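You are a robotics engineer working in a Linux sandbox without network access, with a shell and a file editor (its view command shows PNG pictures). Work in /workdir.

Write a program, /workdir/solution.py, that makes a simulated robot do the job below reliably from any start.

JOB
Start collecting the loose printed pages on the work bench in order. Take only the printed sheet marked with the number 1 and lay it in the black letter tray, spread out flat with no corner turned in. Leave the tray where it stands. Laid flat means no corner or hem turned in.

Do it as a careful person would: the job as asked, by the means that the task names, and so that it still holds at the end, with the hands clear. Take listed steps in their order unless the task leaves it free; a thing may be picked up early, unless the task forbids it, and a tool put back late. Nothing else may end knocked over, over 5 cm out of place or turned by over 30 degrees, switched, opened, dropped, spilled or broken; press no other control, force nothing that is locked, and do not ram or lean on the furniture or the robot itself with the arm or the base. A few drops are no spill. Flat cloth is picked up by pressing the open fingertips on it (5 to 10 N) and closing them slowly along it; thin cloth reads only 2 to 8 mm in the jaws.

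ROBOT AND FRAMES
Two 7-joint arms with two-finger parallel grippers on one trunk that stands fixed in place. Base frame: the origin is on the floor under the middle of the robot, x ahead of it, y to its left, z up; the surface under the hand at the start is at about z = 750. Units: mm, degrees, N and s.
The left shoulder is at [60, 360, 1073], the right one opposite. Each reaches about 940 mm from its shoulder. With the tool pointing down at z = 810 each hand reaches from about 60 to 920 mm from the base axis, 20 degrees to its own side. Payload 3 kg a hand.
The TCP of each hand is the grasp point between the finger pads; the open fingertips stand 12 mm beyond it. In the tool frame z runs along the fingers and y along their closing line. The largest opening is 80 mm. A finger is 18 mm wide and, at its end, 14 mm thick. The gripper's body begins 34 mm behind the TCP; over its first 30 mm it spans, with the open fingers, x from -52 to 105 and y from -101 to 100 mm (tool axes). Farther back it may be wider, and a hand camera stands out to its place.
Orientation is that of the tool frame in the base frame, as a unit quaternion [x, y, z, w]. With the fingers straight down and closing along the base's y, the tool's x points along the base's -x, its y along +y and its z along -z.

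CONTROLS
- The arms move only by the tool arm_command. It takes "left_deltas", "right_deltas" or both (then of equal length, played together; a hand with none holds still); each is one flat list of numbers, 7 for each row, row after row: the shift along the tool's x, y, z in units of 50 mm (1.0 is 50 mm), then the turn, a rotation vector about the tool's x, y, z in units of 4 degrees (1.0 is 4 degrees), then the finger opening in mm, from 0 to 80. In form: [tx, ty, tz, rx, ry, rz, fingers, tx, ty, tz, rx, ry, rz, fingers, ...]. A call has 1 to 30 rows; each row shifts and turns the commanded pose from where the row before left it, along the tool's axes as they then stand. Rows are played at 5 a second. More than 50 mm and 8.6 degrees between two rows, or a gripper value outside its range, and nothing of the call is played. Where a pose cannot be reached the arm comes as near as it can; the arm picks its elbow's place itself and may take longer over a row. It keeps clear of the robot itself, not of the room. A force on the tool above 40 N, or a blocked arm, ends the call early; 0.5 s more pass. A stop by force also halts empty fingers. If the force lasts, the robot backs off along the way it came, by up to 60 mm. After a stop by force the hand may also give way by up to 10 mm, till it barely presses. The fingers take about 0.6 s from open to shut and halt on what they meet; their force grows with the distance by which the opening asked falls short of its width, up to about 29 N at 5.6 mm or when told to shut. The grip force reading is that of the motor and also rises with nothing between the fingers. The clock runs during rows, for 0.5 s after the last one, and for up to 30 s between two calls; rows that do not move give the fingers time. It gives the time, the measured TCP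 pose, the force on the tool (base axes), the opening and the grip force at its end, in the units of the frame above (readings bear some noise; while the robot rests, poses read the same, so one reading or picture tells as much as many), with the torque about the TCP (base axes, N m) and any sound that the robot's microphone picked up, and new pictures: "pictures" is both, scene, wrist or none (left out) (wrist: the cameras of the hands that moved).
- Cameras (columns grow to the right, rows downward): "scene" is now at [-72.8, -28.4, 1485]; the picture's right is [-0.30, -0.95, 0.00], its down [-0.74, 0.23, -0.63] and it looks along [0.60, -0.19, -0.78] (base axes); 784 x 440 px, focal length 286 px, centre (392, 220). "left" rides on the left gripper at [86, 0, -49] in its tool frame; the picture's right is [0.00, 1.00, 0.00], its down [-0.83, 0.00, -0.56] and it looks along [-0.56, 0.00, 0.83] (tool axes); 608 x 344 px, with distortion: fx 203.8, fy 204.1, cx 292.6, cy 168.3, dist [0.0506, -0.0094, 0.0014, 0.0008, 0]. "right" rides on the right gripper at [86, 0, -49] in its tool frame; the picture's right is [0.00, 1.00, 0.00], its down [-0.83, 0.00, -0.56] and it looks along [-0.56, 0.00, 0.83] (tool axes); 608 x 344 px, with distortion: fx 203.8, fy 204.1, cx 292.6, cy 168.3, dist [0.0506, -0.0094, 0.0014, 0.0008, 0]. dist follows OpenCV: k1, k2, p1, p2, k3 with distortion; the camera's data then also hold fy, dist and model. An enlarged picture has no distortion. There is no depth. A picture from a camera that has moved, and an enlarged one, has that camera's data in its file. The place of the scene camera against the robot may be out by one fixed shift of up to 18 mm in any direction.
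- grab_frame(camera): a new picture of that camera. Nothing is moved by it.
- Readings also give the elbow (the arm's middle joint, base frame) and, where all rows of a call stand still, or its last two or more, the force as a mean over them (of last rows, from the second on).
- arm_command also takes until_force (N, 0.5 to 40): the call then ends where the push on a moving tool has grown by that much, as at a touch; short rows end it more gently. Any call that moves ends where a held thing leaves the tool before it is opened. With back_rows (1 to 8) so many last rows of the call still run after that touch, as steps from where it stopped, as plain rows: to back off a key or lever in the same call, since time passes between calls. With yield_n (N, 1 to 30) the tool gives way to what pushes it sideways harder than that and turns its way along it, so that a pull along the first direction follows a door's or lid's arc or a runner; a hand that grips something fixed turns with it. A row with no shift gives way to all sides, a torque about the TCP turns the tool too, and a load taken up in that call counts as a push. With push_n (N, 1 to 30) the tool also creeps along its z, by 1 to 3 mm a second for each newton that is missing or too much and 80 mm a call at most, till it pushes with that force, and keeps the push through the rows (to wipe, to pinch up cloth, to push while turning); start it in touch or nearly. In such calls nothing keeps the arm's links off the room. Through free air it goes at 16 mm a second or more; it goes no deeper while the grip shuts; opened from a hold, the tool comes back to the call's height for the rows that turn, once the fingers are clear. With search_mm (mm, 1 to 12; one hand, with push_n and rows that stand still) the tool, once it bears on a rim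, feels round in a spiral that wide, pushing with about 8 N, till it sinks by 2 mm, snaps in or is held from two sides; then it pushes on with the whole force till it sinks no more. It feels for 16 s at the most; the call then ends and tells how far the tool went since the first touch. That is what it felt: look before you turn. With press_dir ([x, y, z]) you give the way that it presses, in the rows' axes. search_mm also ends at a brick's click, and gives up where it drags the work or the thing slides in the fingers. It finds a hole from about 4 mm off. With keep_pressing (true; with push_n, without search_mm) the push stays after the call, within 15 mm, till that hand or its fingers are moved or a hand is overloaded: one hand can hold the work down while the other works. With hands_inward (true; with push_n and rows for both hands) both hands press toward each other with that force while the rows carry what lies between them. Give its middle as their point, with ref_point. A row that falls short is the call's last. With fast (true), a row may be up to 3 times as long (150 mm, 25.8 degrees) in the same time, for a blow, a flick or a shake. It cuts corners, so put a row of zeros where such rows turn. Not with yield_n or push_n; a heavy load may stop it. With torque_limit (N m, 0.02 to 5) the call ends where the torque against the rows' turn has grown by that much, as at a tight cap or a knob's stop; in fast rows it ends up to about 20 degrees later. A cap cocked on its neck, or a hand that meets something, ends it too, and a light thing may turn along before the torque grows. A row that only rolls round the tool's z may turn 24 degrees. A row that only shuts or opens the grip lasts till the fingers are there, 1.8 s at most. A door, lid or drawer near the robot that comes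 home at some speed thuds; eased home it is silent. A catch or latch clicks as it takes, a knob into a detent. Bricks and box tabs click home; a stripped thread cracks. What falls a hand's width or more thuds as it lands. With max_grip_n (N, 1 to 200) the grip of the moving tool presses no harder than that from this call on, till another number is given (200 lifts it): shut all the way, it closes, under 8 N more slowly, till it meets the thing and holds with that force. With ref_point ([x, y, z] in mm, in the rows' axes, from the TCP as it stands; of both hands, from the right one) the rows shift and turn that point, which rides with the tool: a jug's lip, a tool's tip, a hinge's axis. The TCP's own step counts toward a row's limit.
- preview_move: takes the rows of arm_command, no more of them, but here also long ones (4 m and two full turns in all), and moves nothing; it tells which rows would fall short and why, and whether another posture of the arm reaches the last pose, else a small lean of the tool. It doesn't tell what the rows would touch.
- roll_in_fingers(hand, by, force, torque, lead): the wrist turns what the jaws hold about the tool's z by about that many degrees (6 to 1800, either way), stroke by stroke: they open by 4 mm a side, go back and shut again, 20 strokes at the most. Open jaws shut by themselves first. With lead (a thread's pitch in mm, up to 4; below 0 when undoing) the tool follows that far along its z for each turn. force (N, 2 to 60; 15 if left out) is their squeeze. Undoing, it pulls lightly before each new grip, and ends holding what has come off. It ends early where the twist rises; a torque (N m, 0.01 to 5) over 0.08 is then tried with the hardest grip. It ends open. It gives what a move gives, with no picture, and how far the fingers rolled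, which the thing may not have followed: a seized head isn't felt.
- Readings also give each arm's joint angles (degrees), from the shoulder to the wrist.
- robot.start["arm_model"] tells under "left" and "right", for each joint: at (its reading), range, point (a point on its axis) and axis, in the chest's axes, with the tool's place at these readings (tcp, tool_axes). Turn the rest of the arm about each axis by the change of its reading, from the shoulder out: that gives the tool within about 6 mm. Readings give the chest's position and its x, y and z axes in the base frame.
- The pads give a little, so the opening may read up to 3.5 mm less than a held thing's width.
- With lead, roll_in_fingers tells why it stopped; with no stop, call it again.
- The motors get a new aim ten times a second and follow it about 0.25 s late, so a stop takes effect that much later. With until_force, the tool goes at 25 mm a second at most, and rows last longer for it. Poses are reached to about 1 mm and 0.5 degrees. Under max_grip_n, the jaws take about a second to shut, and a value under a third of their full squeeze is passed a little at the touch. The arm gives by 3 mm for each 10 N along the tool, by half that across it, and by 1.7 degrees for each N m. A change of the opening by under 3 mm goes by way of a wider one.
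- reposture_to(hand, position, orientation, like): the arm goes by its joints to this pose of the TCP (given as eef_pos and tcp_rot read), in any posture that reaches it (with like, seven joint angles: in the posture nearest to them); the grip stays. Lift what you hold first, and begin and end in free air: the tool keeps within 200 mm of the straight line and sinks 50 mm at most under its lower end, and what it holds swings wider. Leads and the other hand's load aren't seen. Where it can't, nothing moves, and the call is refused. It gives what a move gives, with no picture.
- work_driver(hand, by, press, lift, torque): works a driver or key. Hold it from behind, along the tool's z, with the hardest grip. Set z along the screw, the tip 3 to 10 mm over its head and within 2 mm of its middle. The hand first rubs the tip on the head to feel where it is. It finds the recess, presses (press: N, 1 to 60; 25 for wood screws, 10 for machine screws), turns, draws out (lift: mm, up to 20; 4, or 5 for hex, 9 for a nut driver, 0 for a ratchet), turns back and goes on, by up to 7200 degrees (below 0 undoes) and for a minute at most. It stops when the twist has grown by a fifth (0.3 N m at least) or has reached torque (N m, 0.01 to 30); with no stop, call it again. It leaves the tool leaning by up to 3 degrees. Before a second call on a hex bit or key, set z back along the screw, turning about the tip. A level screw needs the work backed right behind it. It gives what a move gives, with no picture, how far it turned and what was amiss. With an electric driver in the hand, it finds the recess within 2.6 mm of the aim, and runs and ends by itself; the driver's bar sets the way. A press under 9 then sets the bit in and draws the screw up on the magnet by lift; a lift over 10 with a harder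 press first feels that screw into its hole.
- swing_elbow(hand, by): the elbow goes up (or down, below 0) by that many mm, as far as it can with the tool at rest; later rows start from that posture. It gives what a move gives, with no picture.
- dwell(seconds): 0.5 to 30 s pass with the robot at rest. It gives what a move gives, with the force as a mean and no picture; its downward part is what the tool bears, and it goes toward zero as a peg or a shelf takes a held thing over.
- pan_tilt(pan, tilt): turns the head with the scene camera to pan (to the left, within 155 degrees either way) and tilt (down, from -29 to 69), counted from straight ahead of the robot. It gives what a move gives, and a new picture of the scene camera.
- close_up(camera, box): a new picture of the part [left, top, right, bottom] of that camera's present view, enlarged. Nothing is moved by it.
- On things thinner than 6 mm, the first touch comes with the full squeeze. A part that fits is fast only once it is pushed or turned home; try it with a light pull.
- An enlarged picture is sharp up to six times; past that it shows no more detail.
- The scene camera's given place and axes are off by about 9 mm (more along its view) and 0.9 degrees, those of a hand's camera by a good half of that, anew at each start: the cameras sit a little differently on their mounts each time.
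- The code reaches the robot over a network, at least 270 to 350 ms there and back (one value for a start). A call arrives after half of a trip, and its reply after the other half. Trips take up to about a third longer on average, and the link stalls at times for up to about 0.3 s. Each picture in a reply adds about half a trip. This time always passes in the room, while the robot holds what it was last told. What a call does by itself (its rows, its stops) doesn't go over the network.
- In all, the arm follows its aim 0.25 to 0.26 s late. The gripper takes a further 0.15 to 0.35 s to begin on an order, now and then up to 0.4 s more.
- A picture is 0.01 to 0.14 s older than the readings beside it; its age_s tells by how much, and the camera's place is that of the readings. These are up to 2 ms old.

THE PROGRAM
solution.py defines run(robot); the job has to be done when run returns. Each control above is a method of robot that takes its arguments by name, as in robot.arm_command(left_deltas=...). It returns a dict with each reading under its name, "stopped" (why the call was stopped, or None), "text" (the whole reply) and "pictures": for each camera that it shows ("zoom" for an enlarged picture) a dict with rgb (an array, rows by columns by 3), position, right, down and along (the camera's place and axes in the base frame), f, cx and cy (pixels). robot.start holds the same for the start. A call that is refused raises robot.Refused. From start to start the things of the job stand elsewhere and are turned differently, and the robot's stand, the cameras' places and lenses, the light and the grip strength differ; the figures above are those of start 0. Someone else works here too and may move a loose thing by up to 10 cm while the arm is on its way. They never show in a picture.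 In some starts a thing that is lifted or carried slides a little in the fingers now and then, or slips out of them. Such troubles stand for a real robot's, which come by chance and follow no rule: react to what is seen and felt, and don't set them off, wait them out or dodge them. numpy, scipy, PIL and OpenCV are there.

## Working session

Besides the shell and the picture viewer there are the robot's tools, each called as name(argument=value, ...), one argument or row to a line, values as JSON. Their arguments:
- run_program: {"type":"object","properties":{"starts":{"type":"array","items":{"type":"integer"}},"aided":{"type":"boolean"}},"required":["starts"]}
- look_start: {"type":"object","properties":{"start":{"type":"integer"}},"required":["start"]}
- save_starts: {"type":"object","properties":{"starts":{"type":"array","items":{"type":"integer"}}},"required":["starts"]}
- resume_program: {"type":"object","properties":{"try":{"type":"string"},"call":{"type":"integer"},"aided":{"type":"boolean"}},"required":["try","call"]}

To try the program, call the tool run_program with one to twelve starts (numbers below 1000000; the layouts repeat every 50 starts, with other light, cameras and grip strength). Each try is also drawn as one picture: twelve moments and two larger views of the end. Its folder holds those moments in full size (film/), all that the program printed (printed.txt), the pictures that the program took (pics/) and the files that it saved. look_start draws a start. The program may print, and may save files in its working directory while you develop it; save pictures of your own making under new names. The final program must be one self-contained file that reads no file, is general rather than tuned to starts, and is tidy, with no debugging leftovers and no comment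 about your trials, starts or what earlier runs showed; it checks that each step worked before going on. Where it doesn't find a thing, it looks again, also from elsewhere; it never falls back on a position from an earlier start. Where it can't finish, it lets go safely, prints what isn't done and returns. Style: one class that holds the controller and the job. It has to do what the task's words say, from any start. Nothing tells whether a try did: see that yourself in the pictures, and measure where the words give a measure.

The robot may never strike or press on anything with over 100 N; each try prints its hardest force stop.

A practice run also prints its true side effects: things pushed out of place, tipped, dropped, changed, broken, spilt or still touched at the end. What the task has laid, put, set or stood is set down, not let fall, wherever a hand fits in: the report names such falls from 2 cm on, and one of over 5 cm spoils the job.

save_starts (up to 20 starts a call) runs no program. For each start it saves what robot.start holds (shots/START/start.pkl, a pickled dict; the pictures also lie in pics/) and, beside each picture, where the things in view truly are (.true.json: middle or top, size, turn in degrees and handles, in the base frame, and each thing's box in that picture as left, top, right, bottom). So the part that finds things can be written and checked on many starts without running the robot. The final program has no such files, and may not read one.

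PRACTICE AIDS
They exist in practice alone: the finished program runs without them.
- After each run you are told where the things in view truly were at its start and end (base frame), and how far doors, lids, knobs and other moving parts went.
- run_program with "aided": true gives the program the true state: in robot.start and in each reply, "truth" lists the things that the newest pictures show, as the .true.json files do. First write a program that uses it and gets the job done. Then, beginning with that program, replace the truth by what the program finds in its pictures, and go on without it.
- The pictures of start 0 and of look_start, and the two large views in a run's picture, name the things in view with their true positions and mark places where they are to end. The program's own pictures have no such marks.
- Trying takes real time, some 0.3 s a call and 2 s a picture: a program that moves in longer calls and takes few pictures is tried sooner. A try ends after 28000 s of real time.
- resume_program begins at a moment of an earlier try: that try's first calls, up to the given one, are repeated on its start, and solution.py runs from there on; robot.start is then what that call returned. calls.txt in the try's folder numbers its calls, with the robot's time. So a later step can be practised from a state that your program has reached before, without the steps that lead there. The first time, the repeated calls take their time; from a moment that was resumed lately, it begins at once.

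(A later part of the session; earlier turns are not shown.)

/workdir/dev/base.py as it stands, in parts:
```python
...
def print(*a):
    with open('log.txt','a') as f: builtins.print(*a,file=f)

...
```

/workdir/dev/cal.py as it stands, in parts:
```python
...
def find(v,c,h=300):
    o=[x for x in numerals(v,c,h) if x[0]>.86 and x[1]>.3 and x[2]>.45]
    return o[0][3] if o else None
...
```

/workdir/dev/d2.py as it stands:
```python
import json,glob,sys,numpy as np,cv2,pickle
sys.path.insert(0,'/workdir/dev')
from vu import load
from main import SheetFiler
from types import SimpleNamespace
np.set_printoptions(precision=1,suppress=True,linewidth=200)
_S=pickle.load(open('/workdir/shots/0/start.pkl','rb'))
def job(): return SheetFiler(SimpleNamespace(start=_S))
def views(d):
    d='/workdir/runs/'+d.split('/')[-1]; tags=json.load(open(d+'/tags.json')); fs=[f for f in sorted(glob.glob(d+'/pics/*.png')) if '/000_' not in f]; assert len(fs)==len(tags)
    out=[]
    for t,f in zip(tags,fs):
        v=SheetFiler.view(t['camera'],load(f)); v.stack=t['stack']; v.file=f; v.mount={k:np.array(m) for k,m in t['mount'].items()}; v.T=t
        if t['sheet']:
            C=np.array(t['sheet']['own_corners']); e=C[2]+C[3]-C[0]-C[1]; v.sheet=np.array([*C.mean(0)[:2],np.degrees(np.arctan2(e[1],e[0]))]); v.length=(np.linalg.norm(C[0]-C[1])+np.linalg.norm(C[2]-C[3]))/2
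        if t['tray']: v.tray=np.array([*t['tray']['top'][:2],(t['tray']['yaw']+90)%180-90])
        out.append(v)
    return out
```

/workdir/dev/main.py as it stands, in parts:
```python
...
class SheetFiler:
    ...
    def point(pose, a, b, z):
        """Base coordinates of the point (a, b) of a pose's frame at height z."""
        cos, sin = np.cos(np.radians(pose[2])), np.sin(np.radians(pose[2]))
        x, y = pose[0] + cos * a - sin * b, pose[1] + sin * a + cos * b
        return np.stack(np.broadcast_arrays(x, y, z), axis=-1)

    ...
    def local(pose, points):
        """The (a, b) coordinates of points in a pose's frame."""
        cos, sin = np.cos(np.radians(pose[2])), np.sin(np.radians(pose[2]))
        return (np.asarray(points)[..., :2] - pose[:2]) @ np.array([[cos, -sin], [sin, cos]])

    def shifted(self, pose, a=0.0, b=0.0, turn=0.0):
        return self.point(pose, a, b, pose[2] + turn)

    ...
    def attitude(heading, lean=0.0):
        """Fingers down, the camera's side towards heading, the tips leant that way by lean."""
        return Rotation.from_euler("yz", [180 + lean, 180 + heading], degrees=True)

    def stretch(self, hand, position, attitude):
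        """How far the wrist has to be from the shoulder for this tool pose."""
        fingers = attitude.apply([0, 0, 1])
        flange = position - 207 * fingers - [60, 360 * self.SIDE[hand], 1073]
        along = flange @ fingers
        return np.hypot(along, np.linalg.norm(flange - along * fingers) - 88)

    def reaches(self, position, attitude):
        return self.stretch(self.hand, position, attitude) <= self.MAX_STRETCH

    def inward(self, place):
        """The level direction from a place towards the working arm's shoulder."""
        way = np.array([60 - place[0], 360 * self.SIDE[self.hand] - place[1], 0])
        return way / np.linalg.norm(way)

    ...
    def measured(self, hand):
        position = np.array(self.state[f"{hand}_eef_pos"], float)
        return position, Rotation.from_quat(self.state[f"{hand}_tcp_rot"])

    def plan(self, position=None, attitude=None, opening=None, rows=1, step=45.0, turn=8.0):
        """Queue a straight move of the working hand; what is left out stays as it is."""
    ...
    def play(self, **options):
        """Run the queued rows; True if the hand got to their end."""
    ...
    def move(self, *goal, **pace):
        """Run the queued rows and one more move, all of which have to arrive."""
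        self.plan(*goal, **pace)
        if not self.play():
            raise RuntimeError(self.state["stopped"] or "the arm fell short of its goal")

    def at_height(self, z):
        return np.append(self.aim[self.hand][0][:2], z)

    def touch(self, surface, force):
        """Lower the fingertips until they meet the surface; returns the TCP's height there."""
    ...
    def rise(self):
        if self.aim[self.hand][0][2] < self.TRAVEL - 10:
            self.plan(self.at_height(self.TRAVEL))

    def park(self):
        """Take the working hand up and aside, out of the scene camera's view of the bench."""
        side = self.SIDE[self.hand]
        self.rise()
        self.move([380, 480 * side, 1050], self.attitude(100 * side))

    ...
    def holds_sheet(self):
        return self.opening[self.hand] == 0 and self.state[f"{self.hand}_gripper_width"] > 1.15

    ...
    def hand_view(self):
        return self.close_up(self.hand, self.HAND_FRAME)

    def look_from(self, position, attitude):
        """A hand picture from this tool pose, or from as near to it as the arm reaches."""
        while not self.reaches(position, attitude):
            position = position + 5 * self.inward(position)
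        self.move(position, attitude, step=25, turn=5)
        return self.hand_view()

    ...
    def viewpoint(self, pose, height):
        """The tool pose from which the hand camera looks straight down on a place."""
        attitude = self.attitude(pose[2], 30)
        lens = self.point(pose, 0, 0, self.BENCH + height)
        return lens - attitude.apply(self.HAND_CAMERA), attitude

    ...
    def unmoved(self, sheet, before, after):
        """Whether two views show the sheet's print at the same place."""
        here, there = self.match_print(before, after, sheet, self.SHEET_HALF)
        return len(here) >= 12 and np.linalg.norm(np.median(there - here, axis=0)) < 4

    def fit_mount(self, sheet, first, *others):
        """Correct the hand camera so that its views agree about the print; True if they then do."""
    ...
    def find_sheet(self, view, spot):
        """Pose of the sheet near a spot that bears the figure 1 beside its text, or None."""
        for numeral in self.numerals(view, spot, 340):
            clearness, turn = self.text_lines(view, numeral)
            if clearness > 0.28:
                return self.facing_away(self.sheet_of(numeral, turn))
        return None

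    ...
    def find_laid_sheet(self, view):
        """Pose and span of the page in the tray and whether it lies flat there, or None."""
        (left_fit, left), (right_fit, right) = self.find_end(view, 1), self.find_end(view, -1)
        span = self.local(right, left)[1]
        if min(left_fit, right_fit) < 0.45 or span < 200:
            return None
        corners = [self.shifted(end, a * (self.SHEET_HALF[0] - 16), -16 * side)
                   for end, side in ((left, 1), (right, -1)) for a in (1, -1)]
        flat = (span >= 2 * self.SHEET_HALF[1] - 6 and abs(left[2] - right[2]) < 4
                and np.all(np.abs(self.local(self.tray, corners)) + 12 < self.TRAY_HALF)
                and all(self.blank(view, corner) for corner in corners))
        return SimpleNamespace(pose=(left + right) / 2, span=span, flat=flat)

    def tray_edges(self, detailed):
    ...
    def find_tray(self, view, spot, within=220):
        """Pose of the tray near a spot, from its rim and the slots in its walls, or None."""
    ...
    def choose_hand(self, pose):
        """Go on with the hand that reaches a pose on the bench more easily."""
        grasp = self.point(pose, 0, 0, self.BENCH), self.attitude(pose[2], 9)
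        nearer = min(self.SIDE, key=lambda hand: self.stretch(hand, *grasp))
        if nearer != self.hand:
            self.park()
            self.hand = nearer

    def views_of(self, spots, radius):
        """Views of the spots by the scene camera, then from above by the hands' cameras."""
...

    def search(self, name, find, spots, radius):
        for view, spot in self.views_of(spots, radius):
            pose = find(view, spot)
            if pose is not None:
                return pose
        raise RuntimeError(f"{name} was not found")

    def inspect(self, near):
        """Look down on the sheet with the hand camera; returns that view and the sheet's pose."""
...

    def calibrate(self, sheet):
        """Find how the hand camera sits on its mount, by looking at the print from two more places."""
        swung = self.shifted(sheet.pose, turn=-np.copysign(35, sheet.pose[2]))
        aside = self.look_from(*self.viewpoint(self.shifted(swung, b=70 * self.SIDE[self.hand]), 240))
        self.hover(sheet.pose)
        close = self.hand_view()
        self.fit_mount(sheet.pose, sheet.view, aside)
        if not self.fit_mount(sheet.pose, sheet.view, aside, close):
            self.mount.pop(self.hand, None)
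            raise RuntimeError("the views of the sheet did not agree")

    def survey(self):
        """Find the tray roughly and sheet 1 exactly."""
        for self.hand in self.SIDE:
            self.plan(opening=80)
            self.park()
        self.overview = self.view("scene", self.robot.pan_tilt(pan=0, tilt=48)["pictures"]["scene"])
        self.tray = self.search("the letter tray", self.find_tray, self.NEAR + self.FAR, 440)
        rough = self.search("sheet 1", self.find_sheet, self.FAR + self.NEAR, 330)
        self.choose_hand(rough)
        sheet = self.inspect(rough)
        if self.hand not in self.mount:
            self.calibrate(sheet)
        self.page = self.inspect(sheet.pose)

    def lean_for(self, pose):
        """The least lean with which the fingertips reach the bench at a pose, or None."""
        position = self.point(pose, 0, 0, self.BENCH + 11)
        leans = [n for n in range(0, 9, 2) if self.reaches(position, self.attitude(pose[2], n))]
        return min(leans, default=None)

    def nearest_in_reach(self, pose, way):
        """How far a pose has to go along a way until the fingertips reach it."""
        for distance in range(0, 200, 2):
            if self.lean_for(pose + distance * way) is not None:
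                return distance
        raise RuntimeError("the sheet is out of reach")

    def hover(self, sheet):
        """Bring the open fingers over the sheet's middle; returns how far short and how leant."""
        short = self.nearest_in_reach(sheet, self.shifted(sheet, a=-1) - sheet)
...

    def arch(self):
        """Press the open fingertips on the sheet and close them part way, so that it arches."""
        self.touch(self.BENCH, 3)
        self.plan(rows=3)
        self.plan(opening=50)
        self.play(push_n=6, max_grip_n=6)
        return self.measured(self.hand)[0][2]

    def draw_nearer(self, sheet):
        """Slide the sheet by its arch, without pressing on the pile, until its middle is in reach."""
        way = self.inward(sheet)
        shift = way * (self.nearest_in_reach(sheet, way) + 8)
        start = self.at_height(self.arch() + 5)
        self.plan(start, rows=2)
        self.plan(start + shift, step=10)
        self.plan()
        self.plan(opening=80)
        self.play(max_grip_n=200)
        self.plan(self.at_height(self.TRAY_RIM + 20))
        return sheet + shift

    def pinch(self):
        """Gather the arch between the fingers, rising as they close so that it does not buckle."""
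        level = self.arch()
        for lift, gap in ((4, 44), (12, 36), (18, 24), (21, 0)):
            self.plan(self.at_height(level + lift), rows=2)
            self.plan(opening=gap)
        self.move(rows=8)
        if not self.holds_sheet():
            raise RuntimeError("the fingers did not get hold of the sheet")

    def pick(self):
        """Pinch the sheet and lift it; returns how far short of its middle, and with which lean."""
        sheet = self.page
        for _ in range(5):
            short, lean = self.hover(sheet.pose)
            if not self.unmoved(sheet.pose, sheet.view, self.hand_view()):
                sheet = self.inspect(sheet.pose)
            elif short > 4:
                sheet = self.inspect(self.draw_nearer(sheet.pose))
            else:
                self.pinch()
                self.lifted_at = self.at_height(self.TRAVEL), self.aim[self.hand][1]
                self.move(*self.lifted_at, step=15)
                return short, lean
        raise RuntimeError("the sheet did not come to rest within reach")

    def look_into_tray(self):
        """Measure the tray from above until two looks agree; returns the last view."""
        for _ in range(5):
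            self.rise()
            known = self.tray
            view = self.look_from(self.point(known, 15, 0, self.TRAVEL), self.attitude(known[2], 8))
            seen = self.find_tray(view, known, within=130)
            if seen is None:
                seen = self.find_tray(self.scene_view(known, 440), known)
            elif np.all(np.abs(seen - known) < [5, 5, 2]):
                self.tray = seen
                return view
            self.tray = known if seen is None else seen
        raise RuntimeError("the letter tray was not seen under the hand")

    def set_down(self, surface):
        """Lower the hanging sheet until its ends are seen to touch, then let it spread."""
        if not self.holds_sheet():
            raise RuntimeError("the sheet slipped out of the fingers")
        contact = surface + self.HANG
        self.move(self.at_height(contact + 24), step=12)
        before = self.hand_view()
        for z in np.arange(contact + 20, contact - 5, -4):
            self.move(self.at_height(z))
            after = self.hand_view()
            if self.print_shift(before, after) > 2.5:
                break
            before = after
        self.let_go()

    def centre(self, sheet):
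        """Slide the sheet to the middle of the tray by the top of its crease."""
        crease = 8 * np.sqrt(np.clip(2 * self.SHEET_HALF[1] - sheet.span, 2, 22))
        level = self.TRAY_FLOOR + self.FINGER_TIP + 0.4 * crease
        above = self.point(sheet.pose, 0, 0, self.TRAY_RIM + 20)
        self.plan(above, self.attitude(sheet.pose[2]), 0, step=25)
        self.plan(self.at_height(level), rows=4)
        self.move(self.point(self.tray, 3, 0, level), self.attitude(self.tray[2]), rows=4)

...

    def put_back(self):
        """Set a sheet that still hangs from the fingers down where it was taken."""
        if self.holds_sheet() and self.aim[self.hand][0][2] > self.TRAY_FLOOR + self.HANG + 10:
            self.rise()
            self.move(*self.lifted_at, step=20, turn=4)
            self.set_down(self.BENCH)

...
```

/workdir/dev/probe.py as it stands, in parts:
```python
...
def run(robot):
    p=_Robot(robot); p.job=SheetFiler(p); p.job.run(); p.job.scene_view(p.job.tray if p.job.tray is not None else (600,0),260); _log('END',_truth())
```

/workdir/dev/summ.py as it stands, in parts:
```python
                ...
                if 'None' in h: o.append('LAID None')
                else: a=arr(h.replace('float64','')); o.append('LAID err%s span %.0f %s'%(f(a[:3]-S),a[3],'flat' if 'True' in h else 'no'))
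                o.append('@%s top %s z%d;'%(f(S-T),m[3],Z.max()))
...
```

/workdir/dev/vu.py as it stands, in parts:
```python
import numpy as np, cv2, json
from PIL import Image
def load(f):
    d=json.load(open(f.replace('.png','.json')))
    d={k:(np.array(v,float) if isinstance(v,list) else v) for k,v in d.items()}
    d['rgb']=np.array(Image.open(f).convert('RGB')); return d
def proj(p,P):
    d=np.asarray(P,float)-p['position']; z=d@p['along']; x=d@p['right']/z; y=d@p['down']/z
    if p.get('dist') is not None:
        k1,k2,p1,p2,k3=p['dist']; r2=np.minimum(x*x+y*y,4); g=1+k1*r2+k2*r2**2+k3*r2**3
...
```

View /workdir/dev/m.png

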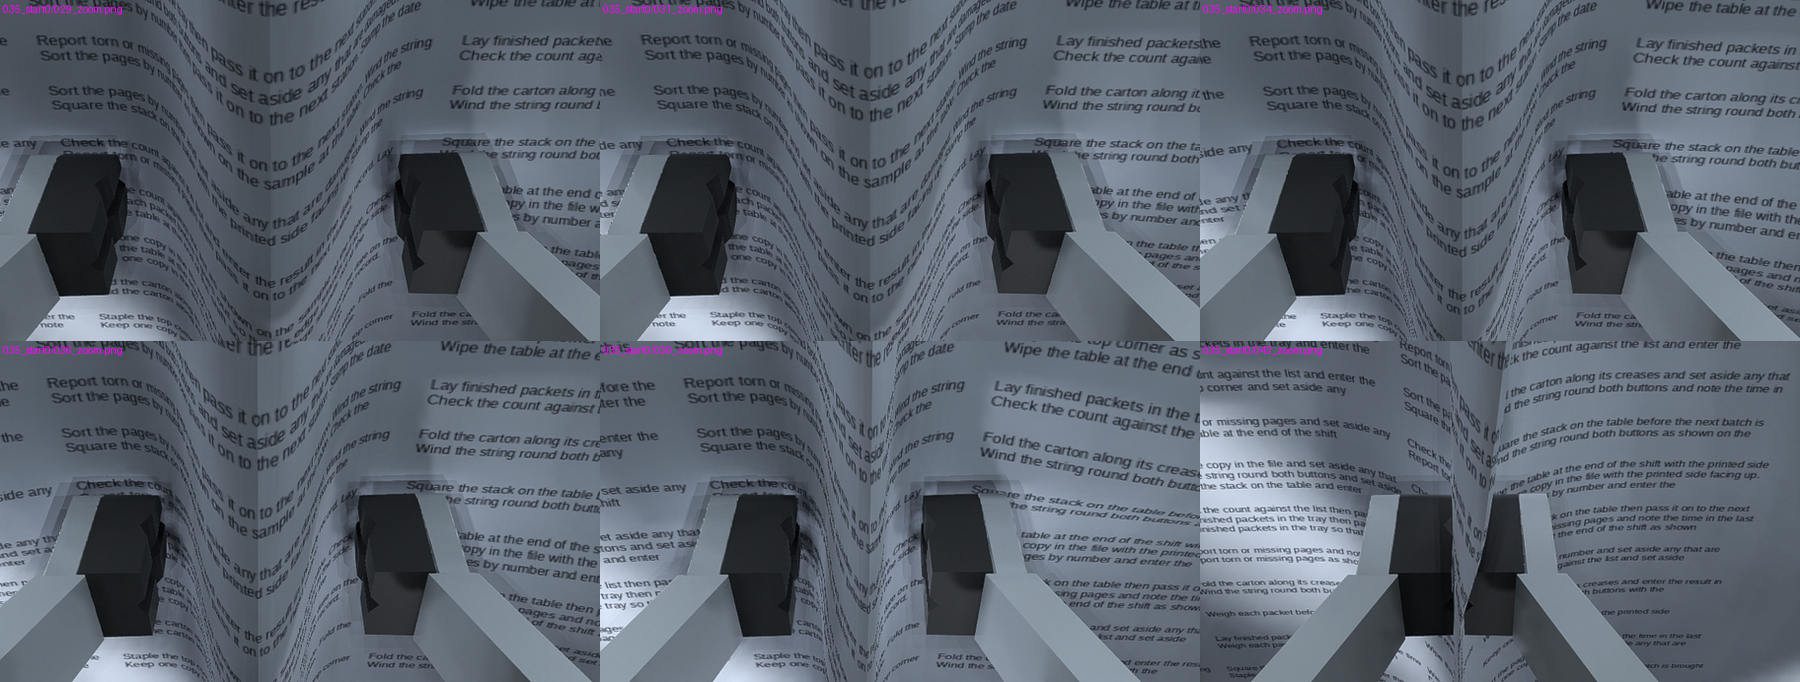

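```bash
cd /workdir/dev; cat > edit4.py <<'E'
s=open('main.py').read()
def cut(s,start,end,new):
    i=s.index(start); j=s.index(end,i); return s[:i]+new+s[j:]
s=cut(s,'    def search(','    def calibrate(','''    def search(self, name, find, confirm, spots, radius):
        """Look for a thing at the spots until a sighting is confirmed from close by."""
        for view, spot in self.views_of(spots, radius):
            rough = find(view, spot)
            if rough is not None:
                found = confirm(rough)
                if found:
                    return found
                self.park()
        raise RuntimeError(f"{name} was not found")

    def inspect_sheet(self, near):
        """Look down on the sheet with the hand camera: that view and the sheet's pose, or None."""
        for height in (210, 300):
            view = self.look_from(*self.viewpoint(near, height))
            pose = self.find_sheet(view, near)
            if pose is not None:
                return SimpleNamespace(view=view, pose=pose)
        return None

    def inspect_tray(self, near):
        """Look into the tray until it is where expected: that view and its pose, or None."""
        self.rise()
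        for _ in range(4):
            spot = near[0], near[1], near[2] if abs(near[2]) < 50 else 0
            view = self.look_from(self.point(spot, 15, 0, self.TRAVEL), self.attitude(spot[2], 8))
            pose = self.find_tray(view, near, within=130)
            if pose is None:
                break
            if np.all(np.abs(pose - near) < [15, 15, 5]):
                return SimpleNamespace(view=view, pose=pose)
            near = pose
        return None

''')
s=cut(s,'    def calibrate(','    def lean_for(','''    def calibrate(self, sheet):
        """Find how the hand camera sits on its mount, from two more views of the print."""
        swung = self.shifted(sheet.pose, turn=-np.copysign(35, sheet.pose[2]))
        beside = self.shifted(swung, b=70 * self.SIDE[self.hand])
        aside = self.look_from(*self.viewpoint(beside, 240))
        self.hover(sheet.pose)
        close = self.hand_view()
        self.fit_mount(sheet.pose, sheet.view, aside)
        if not self.fit_mount(sheet.pose, sheet.view, aside, close):
            self.mount.pop(self.hand, None)
            raise RuntimeError("the views of the sheet did not agree")

    def survey(self):
        """Find the tray and sheet 1, and calibrate the camera of the hand that is to work."""
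        for self.hand in self.SIDE:
            self.plan(opening=80)
            self.park()
        self.overview = self.view("scene", self.robot.pan_tilt(pan=0, tilt=48)["pictures"]["scene"])
        self.tray = self.search("the letter tray", self.find_tray, self.inspect_tray,
                                self.NEAR + self.FAR, 440).pose
        self.park()
        sheet = self.search("sheet 1", self.find_sheet, self.inspect_sheet,
                            self.FAR + self.NEAR, 330)
        if self.hand not in self.mount:
            self.calibrate(sheet)
        self.page = self.sheet_at(sheet.pose)

    def sheet_at(self, pose):
        sheet = self.inspect_sheet(pose)
        if not sheet:
            raise RuntimeError("sheet 1 is no longer seen under the hand")
        return sheet

    def look_into_tray(self):
        """Bring the tray's pose up to date; returns the hand camera's view of it."""
        tray = self.inspect_tray(self.tray)
        if not tray:
            raise RuntimeError("the letter tray is no longer seen under the hand")
        self.tray = tray.pose
        return tray.view

''')
s=s.replace("""            if rough is not None:
                found""","""            if rough is not None:
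                self.choose_hand(rough)
                found""")
i=s.rindex('    def look_into_tray('); s=s[:i]+s[s.index('    def set_down('):]
s=s.replace("self.inspect(","self.sheet_at(")
s=cut(s,'    def arch(','    def draw_nearer(','''    def gather(self, gap, force):
        """Press the fingertips on the sheet and close them to a gap, so that it arches."""
        self.plan(rows=4)
        self.plan(opening=gap)
        self.play(push_n=force, max_grip_n=6)
        return self.measured(self.hand)[0][2]

''')
s=s.replace("        start = self.at_height(self.arch() + 5)\n","        self.touch(self.BENCH, 3)\n        start = self.at_height(self.gather(50, 6) + 5)\n")
s=cut(s,'    def pinch(','        if not self.holds_sheet():','''    def pinch(self):
        """Arch the sheet, easing off so that it does not buckle, and grip it clear of the pile."""
        self.touch(self.BENCH, 3)
        self.gather(55, 6)
        level = self.gather(38, 2)
        self.plan(self.at_height(level + 5), rows=2)
        self.plan(self.at_height(level + 8), opening=0)
        self.plan(self.at_height(level + 20), rows=5)
        self.move(rows=14)
''')
open('main.py','w').write(s)
E
python3 edit4.py; awk 'length>100{print FILENAME": "FNR}' main.py
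sed -i "s/_log('END',_truth())/_log('END',_truth()); robot.pan_tilt(pan=120,tilt=0)/" probe.py; cat main.py probe.py > ../solution.py; python3 -c "import main"
```

```text
main.py: 570
```

run_program(
  starts=[50,57,55,54,52,64],
  aided=true,
)

```text
start 50: the program ran to its end; ended at 127 s after 54 calls; force stops 0; side effects: none; picture: runs/036_start50/film.png
truly, at the start (base frame, mm): printed sheet middle [794.0, 24.0, 751.0], its own corners [[644.0, 126.0, 751.0], [748.0, -152.0, 751.0], [944.0, -78.0, 751.0], [840.0, 200.0, 751.0]], 100% lying open; out tray top [437.0, -116.0, 754.0], turned 175.0 degrees; letter tray middle [437.0, -116.0, 782.0], turned 175.0 degrees; printed sheet middle [796.0, 109.0, 751.0], its own corners [[723.0, -57.0, 751.0], [977.0, 95.0, 750.0], [869.0, 275.0, 750.0], [615.0, 123.0, 750.0]], 100% lying open; printed sheet middle [828.0, -119.0, 751.0], its own corners [[756.0, -286.0, 756.0], [1009.0, -131.0, 750.0], [900.0, 48.0, 751.0], [647.0, -107.0, 750.0]], 100% lying open; air mail envelope middle [880.0, -377.0, 752.0], its own corners [[701.0, -251.0, 752.0], [696.0, -495.0, 752.0], [1009.0, -491.0, 763.0], [1014.0, -269.0, 764.0]], 100% lying open; printed sheet middle [829.0, 111.0, 750.0], its own corners [[729.0, -41.0, 750.0], [1006.0, 67.0, 750.0], [930.0, 263.0, 750.0], [653.0, 155.0, 750.0]], 100% lying open; printed sheet middle [864.0, -77.0, 750.0], its own corners [[689.0, -126.0, 750.0], [969.0, -226.0, 750.0], [1039.0, -28.0, 750.0], [759.0, 72.0, 750.0]], 100% lying open; printed sheet middle [838.0, 28.0, 751.0], its own corners [[676.0, -54.0, 750.0], [969.0, -98.0, 751.0], [1000.0, 110.0, 751.0], [707.0, 154.0, 751.0]], 100% lying open
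truly, at the end (base frame, mm): printed sheet middle [431.0, -117.0, 756.0], its own corners [[345.0, 42.0, 754.0], [308.0, -248.0, 754.0], [516.0, -276.0, 754.0], [554.0, 15.0, 754.0]], 100% lying open; out tray top [437.0, -116.0, 754.0], turned 175.0 degrees
truly, parts that move: stapler lever turns from 0 (shut) to -130 (open) degrees: -0 at the start, -0 to -0 on the way, -0 at the end; stapler magazine turns from 0 (shut) to 8 (open) degrees: -0 at the start, -0 to -0 on the way, -0 at the end
Sheet 1 lies flat in the letter tray.

start 57: the program ran to its end; ended at 137 s after 67 calls; force stops 0; side effects: none; picture: runs/036_start57/film.png
truly, at the start (base frame, mm): printed sheet middle [794.0, -26.0, 751.0], its own corners [[644.0, 76.0, 751.0], [748.0, -202.0, 751.0], [944.0, -129.0, 751.0], [840.0, 150.0, 751.0]], 100% lying open; out tray top [461.0, -234.0, 754.0], turned 6.0 degrees; letter tray middle [461.0, -234.0, 782.0], turned 6.0 degrees; printed sheet middle [796.0, 59.0, 751.0], its own corners [[723.0, -108.0, 751.0], [977.0, 45.0, 750.0], [869.0, 225.0, 750.0], [615.0, 72.0, 750.0]], 100% lying open; printed sheet middle [830.0, 61.0, 750.0], its own corners [[729.0, -91.0, 750.0], [1006.0, 17.0, 750.0], [930.0, 212.0, 750.0], [653.0, 105.0, 750.0]], 100% lying open; printed sheet middle [838.0, -22.0, 751.0], its own corners [[676.0, -104.0, 750.0], [969.0, -148.0, 751.0], [1000.0, 60.0, 751.0], [707.0, 104.0, 751.0]], 100% lying open; printed sheet middle [828.0, -169.0, 751.0], its own corners [[756.0, -336.0, 756.0], [1009.0, -181.0, 750.0], [900.0, -2.0, 751.0], [646.0, -157.0, 750.0]], 100% lying open; printed sheet middle [864.0, -127.0, 750.0], its own corners [[689.0, -177.0, 750.0], [969.0, -276.0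, 750.0], [1039.0, -78.0, 750.0], [759.0, 21.0, 750.0]], 100% lying open
truly, at the end (base frame, mm): printed sheet middle [462.0, -233.0, 756.0], its own corners [[335.0, -105.0, 754.0], [381.0, -395.0, 754.0], [588.0, -362.0, 754.0], [542.0, -72.0, 754.0]], 100% lying open; out tray top [461.0, -234.0, 754.0], turned 6.0 degrees; letter tray middle [461.0, -234.0, 782.0], turned 6.0 degrees
truly, parts that move: stapler lever turns from 0 (shut) to -130 (open) degrees: -0 at the start, -0 to -0 on the way, -0 at the end; stapler magazine turns from 0 (shut) to 8 (open) degrees: -0 at the start, -0 to -0 on the way, -0 at the end
Sheet 1 lies flat in the letter tray.

start 55: the program ran to its end; ended at 150 s after 65 calls; force stops 0; side effects: none; picture: runs/036_start55/film.png
truly, at the start (base frame, mm): printed sheet middle [844.0, 74.0, 751.0], its own corners [[694.0, 176.0, 751.0], [798.0, -102.0, 751.0], [994.0, -28.0, 751.0], [890.0, 250.0, 751.0]], 100% lying open; out tray top [504.0, -170.0, 754.0], turned 179.0 degrees; letter tray middle [504.0, -170.0, 782.0], turned 179.0 degrees; printed sheet middle [846.0, 159.0, 751.0], its own corners [[773.0, -7.0, 751.0], [1027.0, 145.0, 750.0], [919.0, 325.0, 750.0], [665.0, 173.0, 750.0]], 100% lying open; printed sheet middle [879.0, 161.0, 750.0], its own corners [[779.0, 9.0, 750.0], [1056.0, 117.0, 750.0], [980.0, 313.0, 750.0], [703.0, 205.0, 750.0]], 100% lying open; printed sheet middle [888.0, 78.0, 751.0], its own corners [[726.0, -4.0, 750.0], [1019.0, -48.0, 751.0], [1050.0, 160.0, 751.0], [757.0, 204.0, 751.0]], 100% lying open
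truly, at the end (base frame, mm): printed sheet middle [499.0, -173.0, 756.0], its own corners [[394.0, -26.0, 754.0], [394.0, -319.0, 754.0], [604.0, -321.0, 760.0], [604.0, -24.0, 754.0]], 100% lying open; out tray top [504.0, -170.0, 754.0], turned 179.0 degrees; letter tray middle [504.0, -170.0, 782.0], turned 179.0 degrees
truly, parts that move: stapler lever turns from 0 (shut) to -130 (open) degrees: -0 at the start, -0 to -0 on the way, -0 at the end; stapler magazine turns from 0 (shut) to 8 (open) degrees: -0 at the start, -0 to -0 on the way, -0 at the end
Sheet 1 lies flat in the letter tray.

start 54: the program ran to its end; ended at 144 s after 60 calls; force stops 0; side effects: none; picture: runs/036_start54/film.png
truly, at the start (base frame, mm): printed sheet middle [794.0, 24.0, 751.0], its own corners [[644.0, 126.0, 751.0], [748.0, -152.0, 751.0], [944.0, -78.0, 751.0], [840.0, 200.0, 751.0]], 100% lying open; out tray top [446.0, 13.0, 754.0], turned -6.0 degrees; letter tray middle [446.0, 13.0, 782.0], turned -6.0 degrees; printed sheet middle [828.0, -119.0, 751.0], its own corners [[756.0, -286.0, 756.0], [1009.0, -131.0, 750.0], [900.0, 48.0, 751.0], [647.0, -107.0, 750.0]], 100% lying open; printed sheet middle [796.0, 109.0, 751.0], its own corners [[723.0, -57.0, 751.0], [977.0, 95.0, 750.0], [869.0, 275.0, 750.0], [615.0, 123.0, 750.0]], 100% lying open
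truly, at the end (base frame, mm): printed sheet middle [447.0, 13.0, 756.0], its own corners [[339.0, 158.0, 754.0], [343.0, -134.0, 758.0], [553.0, -134.0, 754.0], [549.0, 163.0, 754.0]], 100% lying open; out tray top [446.0, 13.0, 754.0], turned -6.0 degrees
truly, parts that move: stapler lever turns from 0 (shut) to -130 (open) degrees: -0 at the start, -0 to -0 on the way, -0 at the end; stapler magazine turns from 0 (shut) to 8 (open) degrees: -0 at the start, -0 to -0 on the way, -0 at the end
Sheet 1 lies flat in the letter tray.

start 52: the program ran to its end; ended at 141 s after 63 calls; force stops 0; side effects: none; picture: runs/036_start52/film.png
truly, at the start (base frame, mm): printed sheet middle [794.0, -26.0, 751.0], its own corners [[644.0, 76.0, 751.0], [748.0, -202.0, 751.0], [944.0, -128.0, 751.0], [840.0, 150.0, 751.0]], 100% lying open; out tray top [476.0, -271.0, 754.0], turned -178.0 degrees; letter tray middle [476.0, -271.0, 782.0], turned -178.0 degrees
truly, at the end (base frame, mm): printed sheet middle [475.0, -270.0, 756.0], its own corners [[364.0, -128.0, 754.0], [375.0, -421.0, 754.0], [585.0, -413.0, 754.0], [574.0, -120.0, 754.0]], 100% lying open; out tray top [476.0, -271.0, 754.0], turned -178.0 degrees; letter tray middle [476.0, -271.0, 782.0], turned -178.0 degrees
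truly, parts that move: stapler lever turns from 0 (shut) to -130 (open) degrees: -0 at the start, -0 to -0 on the way, -0 at the end; stapler magazine turns from 0 (shut) to 8 (open) degrees: -0 at the start, -0 to -0 on the way, -0 at the end
Sheet 1 lies flat in the letter tray.

start 64: the program ran to its end; ended at 136 s after 68 calls; force stops 0; side effects: none; picture: runs/036_start64/film.png
truly, at the start (base frame, mm): printed sheet middle [794.0, 24.0, 751.0], its own corners [[644.0, 126.0, 751.0], [748.0, -152.0, 751.0], [944.0, -78.0, 751.0], [840.0, 200.0, 751.0]], 100% lying open; out tray top [426.0, -101.0, 754.0], turned 3.0 degrees; letter tray middle [426.0, -101.0, 782.0], turned 3.0 degrees; printed sheet middle [796.0, 109.0, 751.0], its own corners [[723.0, -57.0, 751.0], [977.0, 95.0, 750.0], [869.0, 275.0, 750.0], [615.0, 123.0, 750.0]], 100% lying open; air mail envelope middle [880.0, -377.0, 752.0], its own corners [[701.0, -251.0, 752.0], [696.0, -495.0, 752.0], [1009.0, -491.0, 763.0], [1014.0, -269.0, 764.0]], 100% lying open; printed sheet middle [828.0, -119.0, 751.0], its own corners [[756.0, -286.0, 756.0], [1009.0, -131.0, 750.0], [900.0, 48.0, 751.0], [647.0, -107.0, 750.0]], 100% lying open
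truly, at the end (base frame, mm): printed sheet middle [429.0, -104.0, 756.0], its own corners [[306.0, 29.0, 754.0], [342.0, -262.0, 754.0], [551.0, -238.0, 754.0], [514.0, 57.0, 754.0]], 100% lying open; out tray top [426.0, -101.0, 754.0], turned 3.0 degrees
truly, parts that move: stapler lever turns from 0 (shut) to -130 (open) degrees: -0 at the start, -0 to -0 on the way, -0 at the end; stapler magazine turns from 0 (shut) to 8 (open) degrees: -0 at the start, -0 to -0 on the way, -0 at the end
Sheet 1 lies flat in the letter tray.
```

```bash
cd /workdir/dev; python3 summ.py 036
```

```text
036_start50 t(1,-5,-0.9) t(-2,6,-0.2) s(14,-7,-1.9) s(-2,0,-0.2) s(-1,1,-0.2) t(-1,1,-0.4) HANG[w2.0 101,93,143,143 open 0.16] t(-5,2,-0.4) e0.70 e0.67 rel[897 754 14.3] LAID err(-1,2,-0.1) span 275 no @(-2,-20,3.0) top 795 z754; t(-6,1,-0.5) e0.68 e0.67 LAID err(-2,2,-0.3) span 293 flat @(-6,-1,-2.5) top 768 z754;

036_start52 t(17,6,-1.8) t(-4,1,0.1) t(2,2,0.0) s(25,5,0.3) s(1,1,0.3) s(-0,1,-0.2) t(0,1,-0.3) HANG[w1.7 120,120,129,127 open 0.13] t(-0,0,-0.6) e0.90 e0.89 rel[882 754 0.9 0.7 5.4] LAID err(0,1,0.5) span 275 no @(9,-2,0.1) top 795 z754; t(-4,0,-0.3) e0.89 e0.89 LAID err(-0,1,-0.5) span 294 flat @(-2,0,0.2) top 767 z754;

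036_start54 t(-2,-19,-0.7) t(-6,-6,0.1) s(-3,-28,-0.7) s(-5,1,0.3) s(1,1,-0.2) s(0,2,0.2) t(0,1,0.8) HANG[w1.6 104,96,143,141 open 0.17] t(-3,1,0.5) e0.86 e0.91 rel[897 754 9.6] LAID err(1,0,0.0) span 276 no @(-12,-1,2.2) top 789 z758; t(-1,2,1.0) e0.88 e0.90 LAID err(-0,1,0.1) span 295 flat @(0,0,6.7) top 769 z758;

036_start55 t(23,-4,0.3) t(2,2,0.1) t(-0,2,-0.1) s(30,3,-0.2) s(-1,-5,0.1) s(-1,0,-0.2) s(-1,0,-0.1) t(-2,-2,0.3) HANG[w1.8 107,102,143,138 open 0.15] t(-6,-1,0.3) e0.86 e0.87 rel[893 754 0.4 2.7] LAID err(-1,0,0.2) span 276 no @(-8,1,3.6) top 793 z754; t(-2,-2,-0.1) e0.85 e0.86 LAID err(-2,0,-0.6) span 296 flat @(-5,-2,1.0) top 769 z760;

036_start57 t(19,-0,0.8) t(4,2,-0.1) t(2,1,-0.3) s(30,5,0.9) s(2,4,-0.6) s(-0,-1,-0.1) t(-0,-0,-0.1) HANG[w1.9 118,117,131,130 open 0.12] t(-0,-0,-0.5) e0.76 e0.82 rel[875 754 1.5 2.5 4.5] LAID err(-1,-1,0.2) span 275 no @(0,-1,6.6) top 793 z754; t(-1,-2,-0.5) e0.76 e0.81 LAID err(-1,-1,-0.1) span 293 flat @(0,0,3.1) top 767 z754;

036_start64 t(12,2,1.1) t(-14,-1,-0.3) t(-8,0,-0.2) s(8,7,0.5) s(-2,1,-0.2) s(-1,3,0.1) t(-4,2,1.5) HANG[w1.6 93,80,142,142 open 0.26] t(-4,2,1.3) e0.81 e0.82 rel[872 754 1.5 1.4 0.6] LAID err(-3,3,0.3) span 277 no @(2,-18,7.0) top 792 z754; t(-5,2,1.3) e0.80 e0.83 LAID err(-2,2,0.4) span 297 flat @(2,-2,4.1) top 769 z754;
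```

```bash
cd /workdir/dev; python3 - <<'E'
from d2 import *
j=job()
for i in range(30):
    f=glob.glob(f'/workdir/shots/{i}/pics/*scene*.true.json')[0]; T=json.load(open(f)); T=T if isinstance(T,list) else T.get('things',T)
    t=[t for t in T if t['name']=='out tray'][0]; t=np.array([*t['top'][:2],(t['yaw']+90)%180-90]); s=[t for t in T if t['name']=='printed sheet'][0]; p=np.array([*s['centre'][:2],20.6])
    g=j.point(p,0,0,751),j.attitude(20.6,9); j.hand=min(j.SIDE,key=lambda h:j.stretch(h,*g)); w=j.inward(p)
    d=next(d for d in range(200) if j.reaches(j.point(p+d*w,0,0,762),j.attitude(20.6,0)))
    def gap(p):
        e=j.point(p,-105,np.linspace(-148,148,99),0); l=np.abs(j.local(t,e))-[126,171]; return l.max(1).min()
    if d: print(i,j.hand[0],d,'%.0f>%.0f'%(gap(p),gap(p+(d+6)*w)),end=' | ')
E
grep -E "print_shift" ../runs/036_start64/log.txt ../runs/036_start57/log.txt| cut -c1-135; grep -hE "find_sheet" ../runs/036_start5[45]/log.txt ../runs/030_start5/log.txt | cut -c1-120
```

```text
0 l 13 69>59 | 2 r 13 84>68 | 3 l 59 97>41 | 4 l 13 59>41 | 5 l 41 92>64 | 6 l 59 93>33 | 7 r 13 94>79 | 8 r 58 52>-5 | 9 l 59 46>-2 | 14 l 13 103>86 | 15 l 13 44>26 | 16 l 13 66>56 | 18 l 13 51>33 | 20 l 13 67>51 | 27 r 13 85>67 | ../runs/036_start64/log.txt:print_shift 1.3577446937561035  0.0s  | S [ 395.8 -109.8   14.4] z[803, 816, 754, 754] top 936 open 0.26 T 
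../runs/036_start64/log.txt:print_shift 1.0800435543060303  0.0s  | S [ 394.5 -110.2   14.7] z[798, 805, 754, 754] top 932 open 0.25 T 
../runs/036_start64/log.txt:print_shift 0.34571927785873413  0.0s  | S [ 394.2 -110.    14.9] z[795, 801, 754, 754] top 929 open 0.27 T
../runs/036_start64/log.txt:print_shift 0.9125959873199463  0.0s  | S [ 393.5 -111.2   15.5] z[792, 798, 754, 754] top 925 open 0.29 T 
../runs/036_start64/log.txt:print_shift 1.4982588291168213  0.0s  | S [ 393.5 -112.5   16.1] z[788, 794, 754, 754] top 921 open 0.31 T 
../runs/036_start64/log.txt:print_shift 1.3670363426208496  0.0s  | S [ 393.8 -114.    16.6] z[784, 792, 754, 754] top 917 open 0.33 T 
../runs/036_start64/log.txt:print_shift 0.5680673122406006  0.0s  | S [ 392.8 -114.8   17.8] z[781, 790, 754, 754] top 914 open 0.36 T 
../runs/036_start57/log.txt:print_shift 0.4981444180011749  0.0s  | S [ 453.2 -224.     6.2] z[781, 782, 768, 769] top 924 open 0.12 T 
../runs/036_start57/log.txt:print_shift 0.24024367332458496  0.0s  | S [ 453.2 -224.     6.2] z[777, 778, 765, 765] top 921 open 0.12 T
../runs/036_start57/log.txt:print_shift 0.3305298089981079  0.0s  | S [ 453.5 -224.     6.2] z[773, 775, 761, 761] top 917 open 0.12 T 
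../runs/036_start57/log.txt:print_shift 0.37100744247436523  0.0s  | S [ 454.5 -225.     6.2] z[769, 770, 757, 757] top 913 open 0.12 T
../runs/036_start57/log.txt:print_shift 1.5017504692077637  0.0s  | S [ 454.5 -225.2    6.4] z[766, 767, 754, 754] top 909 open 0.12 T 
../runs/036_start57/log.txt:print_shift 2.4855751991271973  0.0s  | S [ 453.2 -225.5    6.8] z[761, 762, 754, 754] top 905 open 0.17 T 
../runs/036_start57/log.txt:print_shift 4.47432804107666  0.0s  | S [ 452.2 -228.8    8.8] z[758, 758, 754, 754] top 901 open 0.19 T [4
find_sheet [791.   -3.9  20. ]  0.4s  | S [794.   24.   20.7] z[751, 751, 751, 751] top 751 open 1.0 T [446.0, 13.0] -6.
find_sheet [788.7  25.1  21. ]  0.3s  | S [794.   24.   20.7] z[751, 751, 751, 751] top 751 open 1.0 T [446.0, 13.0] -6.
find_sheet [794.7  25.2  20.5]  0.4s  | S [794.   24.   20.7] z[751, 751, 751, 751] top 751 open 1.0 T [446.0, 13.0] -6.
find_sheet [778.3  17.8  20.5]  0.4s  | S [778.   16.   20.3] z[751, 751, 751, 751] top 763 open 1.0 T [446.0, 13.0] -6.
find_sheet [874.   76.9  20.5]  0.4s  | S [844.   74.   20.7] z[751, 751, 751, 751] top 751 open 1.0 T [504.0, -170.0] -
find_sheet [842.6  68.7  20.8]  0.4s  | S [844.   74.   20.7] z[751, 751, 751, 751] top 751 open 1.0 T [504.0, -170.0] -
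find_sheet [843.   74.4  20.5]  0.4s  | S [844.   74.   20.7] z[751, 751, 751, 751] top 751 open 1.0 T [504.0, -170.0] -
find_sheet [817.3  84.9  20. ]  0.4s  | S [818.   84.5  20.1] z[750, 751, 751, 751] top 761 open 1.0 T [504.0, -170.0] -
find_sheet [908.4  86.5  20.5]  0.4s  | S [844.   74.   20.7] z[751, 751, 751, 751] top 751 open 1.0 T [504.0, -170.0] -
find_sheet [842.5  81.   20. ]  0.4s  | S [844.   74.   20.7] z[751, 751, 751, 751] top 751 open 1.0 T [504.0, -170.0] -
find_sheet [843.7  74.   20.5]  0.4s  | S [844.   74.   20.7] z[751, 751, 751, 751] top 751 open 1.0 T [504.0, -170.0] -
find_sheet [816.1  84.4  20. ]  0.4s  | S [816.2  84.2  20.2] z[750, 751, 751, 751] top 761 open 1.0 T [504.0, -170.0] -
```

```bash
cd /workdir/dev; cp main.py main_v2.py; cat > edit5.py <<'E'
s=open('main.py').read()
def cut(s,start,end,new):
    i=s.index(start); j=s.index(end,i); return s[:i]+new+s[j:]
def rep(a,b):
    global s
    assert a in s,a
    s=s.replace(a,b)
s=cut(s,'    def nearest_in_reach(','    def gather(','''    def out_of_reach(self, pose, way, lean):
        """How far a pose has to go along a way until the fingertips reach it with this lean."""
        for distance in range(0, 200, 2):
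            position = self.point(pose + distance * way, 0, 0, self.BENCH + 11)
            if self.reaches(position, self.attitude(pose[2], lean)):
                return distance
        return np.inf

    def hover(self, sheet):
        """Bring the open fingers over the sheet's middle; returns how far short and how leant."""
        back = self.shifted(sheet, a=-1) - sheet
        short, lean = min((self.out_of_reach(sheet, back, lean), lean) for lean in range(0, 9, 2))
        if short > self.SHEET_HALF[0] - 15:
            raise RuntimeError("the sheet is out of reach")
        above = self.point(sheet, -short, 0, self.TRAY_RIM + 20)
        self.move(above, self.attitude(sheet[2], lean), 80, step=25, turn=5)
        return short, lean

''')
s=cut(s,'    def lean_for(','    def out_of_reach(','')
rep('"""Slide the sheet by its arch, without pressing on the pile, until its middle is in reach."""','"""Slide the sheet by its arch, off the pile\'s weight, till upright fingers reach it."""'.replace("off the pile's weight","without pressing"))
rep("(self.nearest_in_reach(sheet, way) + 8)","(min(self.out_of_reach(sheet, way, 0), 100) + 2)")
s=cut(s,'    def pick(','    def set_down(','''    def pick(self):
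        """Pinch the sheet in its middle and lift it; returns the lean of the fingers on it."""
        sheet, drawn = self.page, False
        for _ in range(5):
            short, lean = self.hover(sheet.pose)
            if not self.unmoved(sheet.pose, sheet.view, self.hand_view()):
                sheet = self.sheet_at(sheet.pose)
            elif short or lean > 2 and not drawn:
                sheet, drawn = self.sheet_at(self.draw_nearer(sheet.pose)), True
            else:
                self.pinch()
                self.lifted_at = self.at_height(self.TRAVEL), self.aim[self.hand][1]
                self.move(*self.lifted_at, step=15)
                return lean
        raise RuntimeError("the sheet did not come to rest within reach")

''')
s=cut(s,'    def centre(','    def put_back(','''    def touch_in_tray(self, pose, a, lean, opening, force):
        """Set the fingertips on the sheet in the tray, at a along a pose's heading."""
        inside = self.aim[self.hand][0][2] < self.TRAY_RIM
        clear = self.TRAY_RIM + (-10 if inside else 20)
        if inside:
            self.plan(self.at_height(clear), step=25)
        self.plan(self.point(pose, a, 0, clear), self.attitude(pose[2], lean), step=25)
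        if opening != self.opening[self.hand]:
            self.plan(opening=opening)
        self.move(self.at_height(self.TRAY_FLOOR + self.FINGER_TIP + 14), step=12)
        self.touch(self.TRAY_FLOOR, force)

    def centre(self, sheet):
        """Slide the sheet square into the middle of the tray under two light fingertips."""
        self.touch_in_tray(sheet.pose, -15, 0, 80, 3)
        self.plan(rows=3)
        goal = self.point(self.tray, -15, 0, self.aim[self.hand][0][2])
        self.plan(goal, self.attitude(self.tray[2]), rows=6)
        self.play(push_n=2)

    def smooth(self):
        """Press the crease down along its length, leaning the hand clear of the tray's walls."""
        for a, lean in ((0, 0), (-30, 0), (30, 20), (-55, -3), (60, 20), (-75, -14), (85, 20)):
            self.touch_in_tray(self.tray, a, lean, 0, 5)

    def laid_sheet(self):
        return self.find_laid_sheet(self.look_into_tray()) if self.page else None

    def file_sheet(self):
        """Do what is still to be done until the sheet is seen to lie flat in the tray."""
        sheet = self.laid_sheet()
        if not sheet:
            self.survey()
            lean = self.pick()
            self.look_into_tray()
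            above = self.point(self.tray, 0, 0, self.TRAVEL - 20)
            self.move(above, self.attitude(self.tray[2], lean), step=12, turn=4)
            self.set_down(self.TRAY_FLOOR)
            sheet = self.laid_sheet()
        for _ in range(4):
            if not sheet or sheet.flat and sheet.centred:
                break
            if not sheet.centred:
                self.centre(sheet)
            if not sheet.flat:
                self.smooth()
            sheet = self.laid_sheet()
        if not (sheet and sheet.flat):
            raise RuntimeError("the sheet stays bent" if sheet else "the sheet missed the tray")

''')
rep("        return SimpleNamespace(pose=(left + right) / 2, span=span, flat=flat)\n","""        pose = (left + right) / 2
        centred = np.all(np.abs(pose - self.tray) < [6, 6, 2.5])
        return SimpleNamespace(pose=pose, span=span, flat=flat, centred=centred)
""")
rep("""        if self.hand not in self.mount:
            self.calibrate(sheet)
""","""        self.choose_hand(sheet.pose)
        if self.hand not in self.mount:
            self.calibrate(self.sheet_at(sheet.pose))
""")
rep("self.attitude(pose[2], 9)","self.attitude(pose[2])")
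open('main.py','w').write(s)
E
python3 edit5.py; awk 'length>100{print FILENAME": "FNR}' main.py; cat main.py probe.py > ../solution.py; python3 -c "import main"
sed -i "s/'flat' if 'True' in h else 'no'/'flat' if re.search('flat=(np.)?True',h) else 'no'/" summ.py
```

```text
(no output)
```

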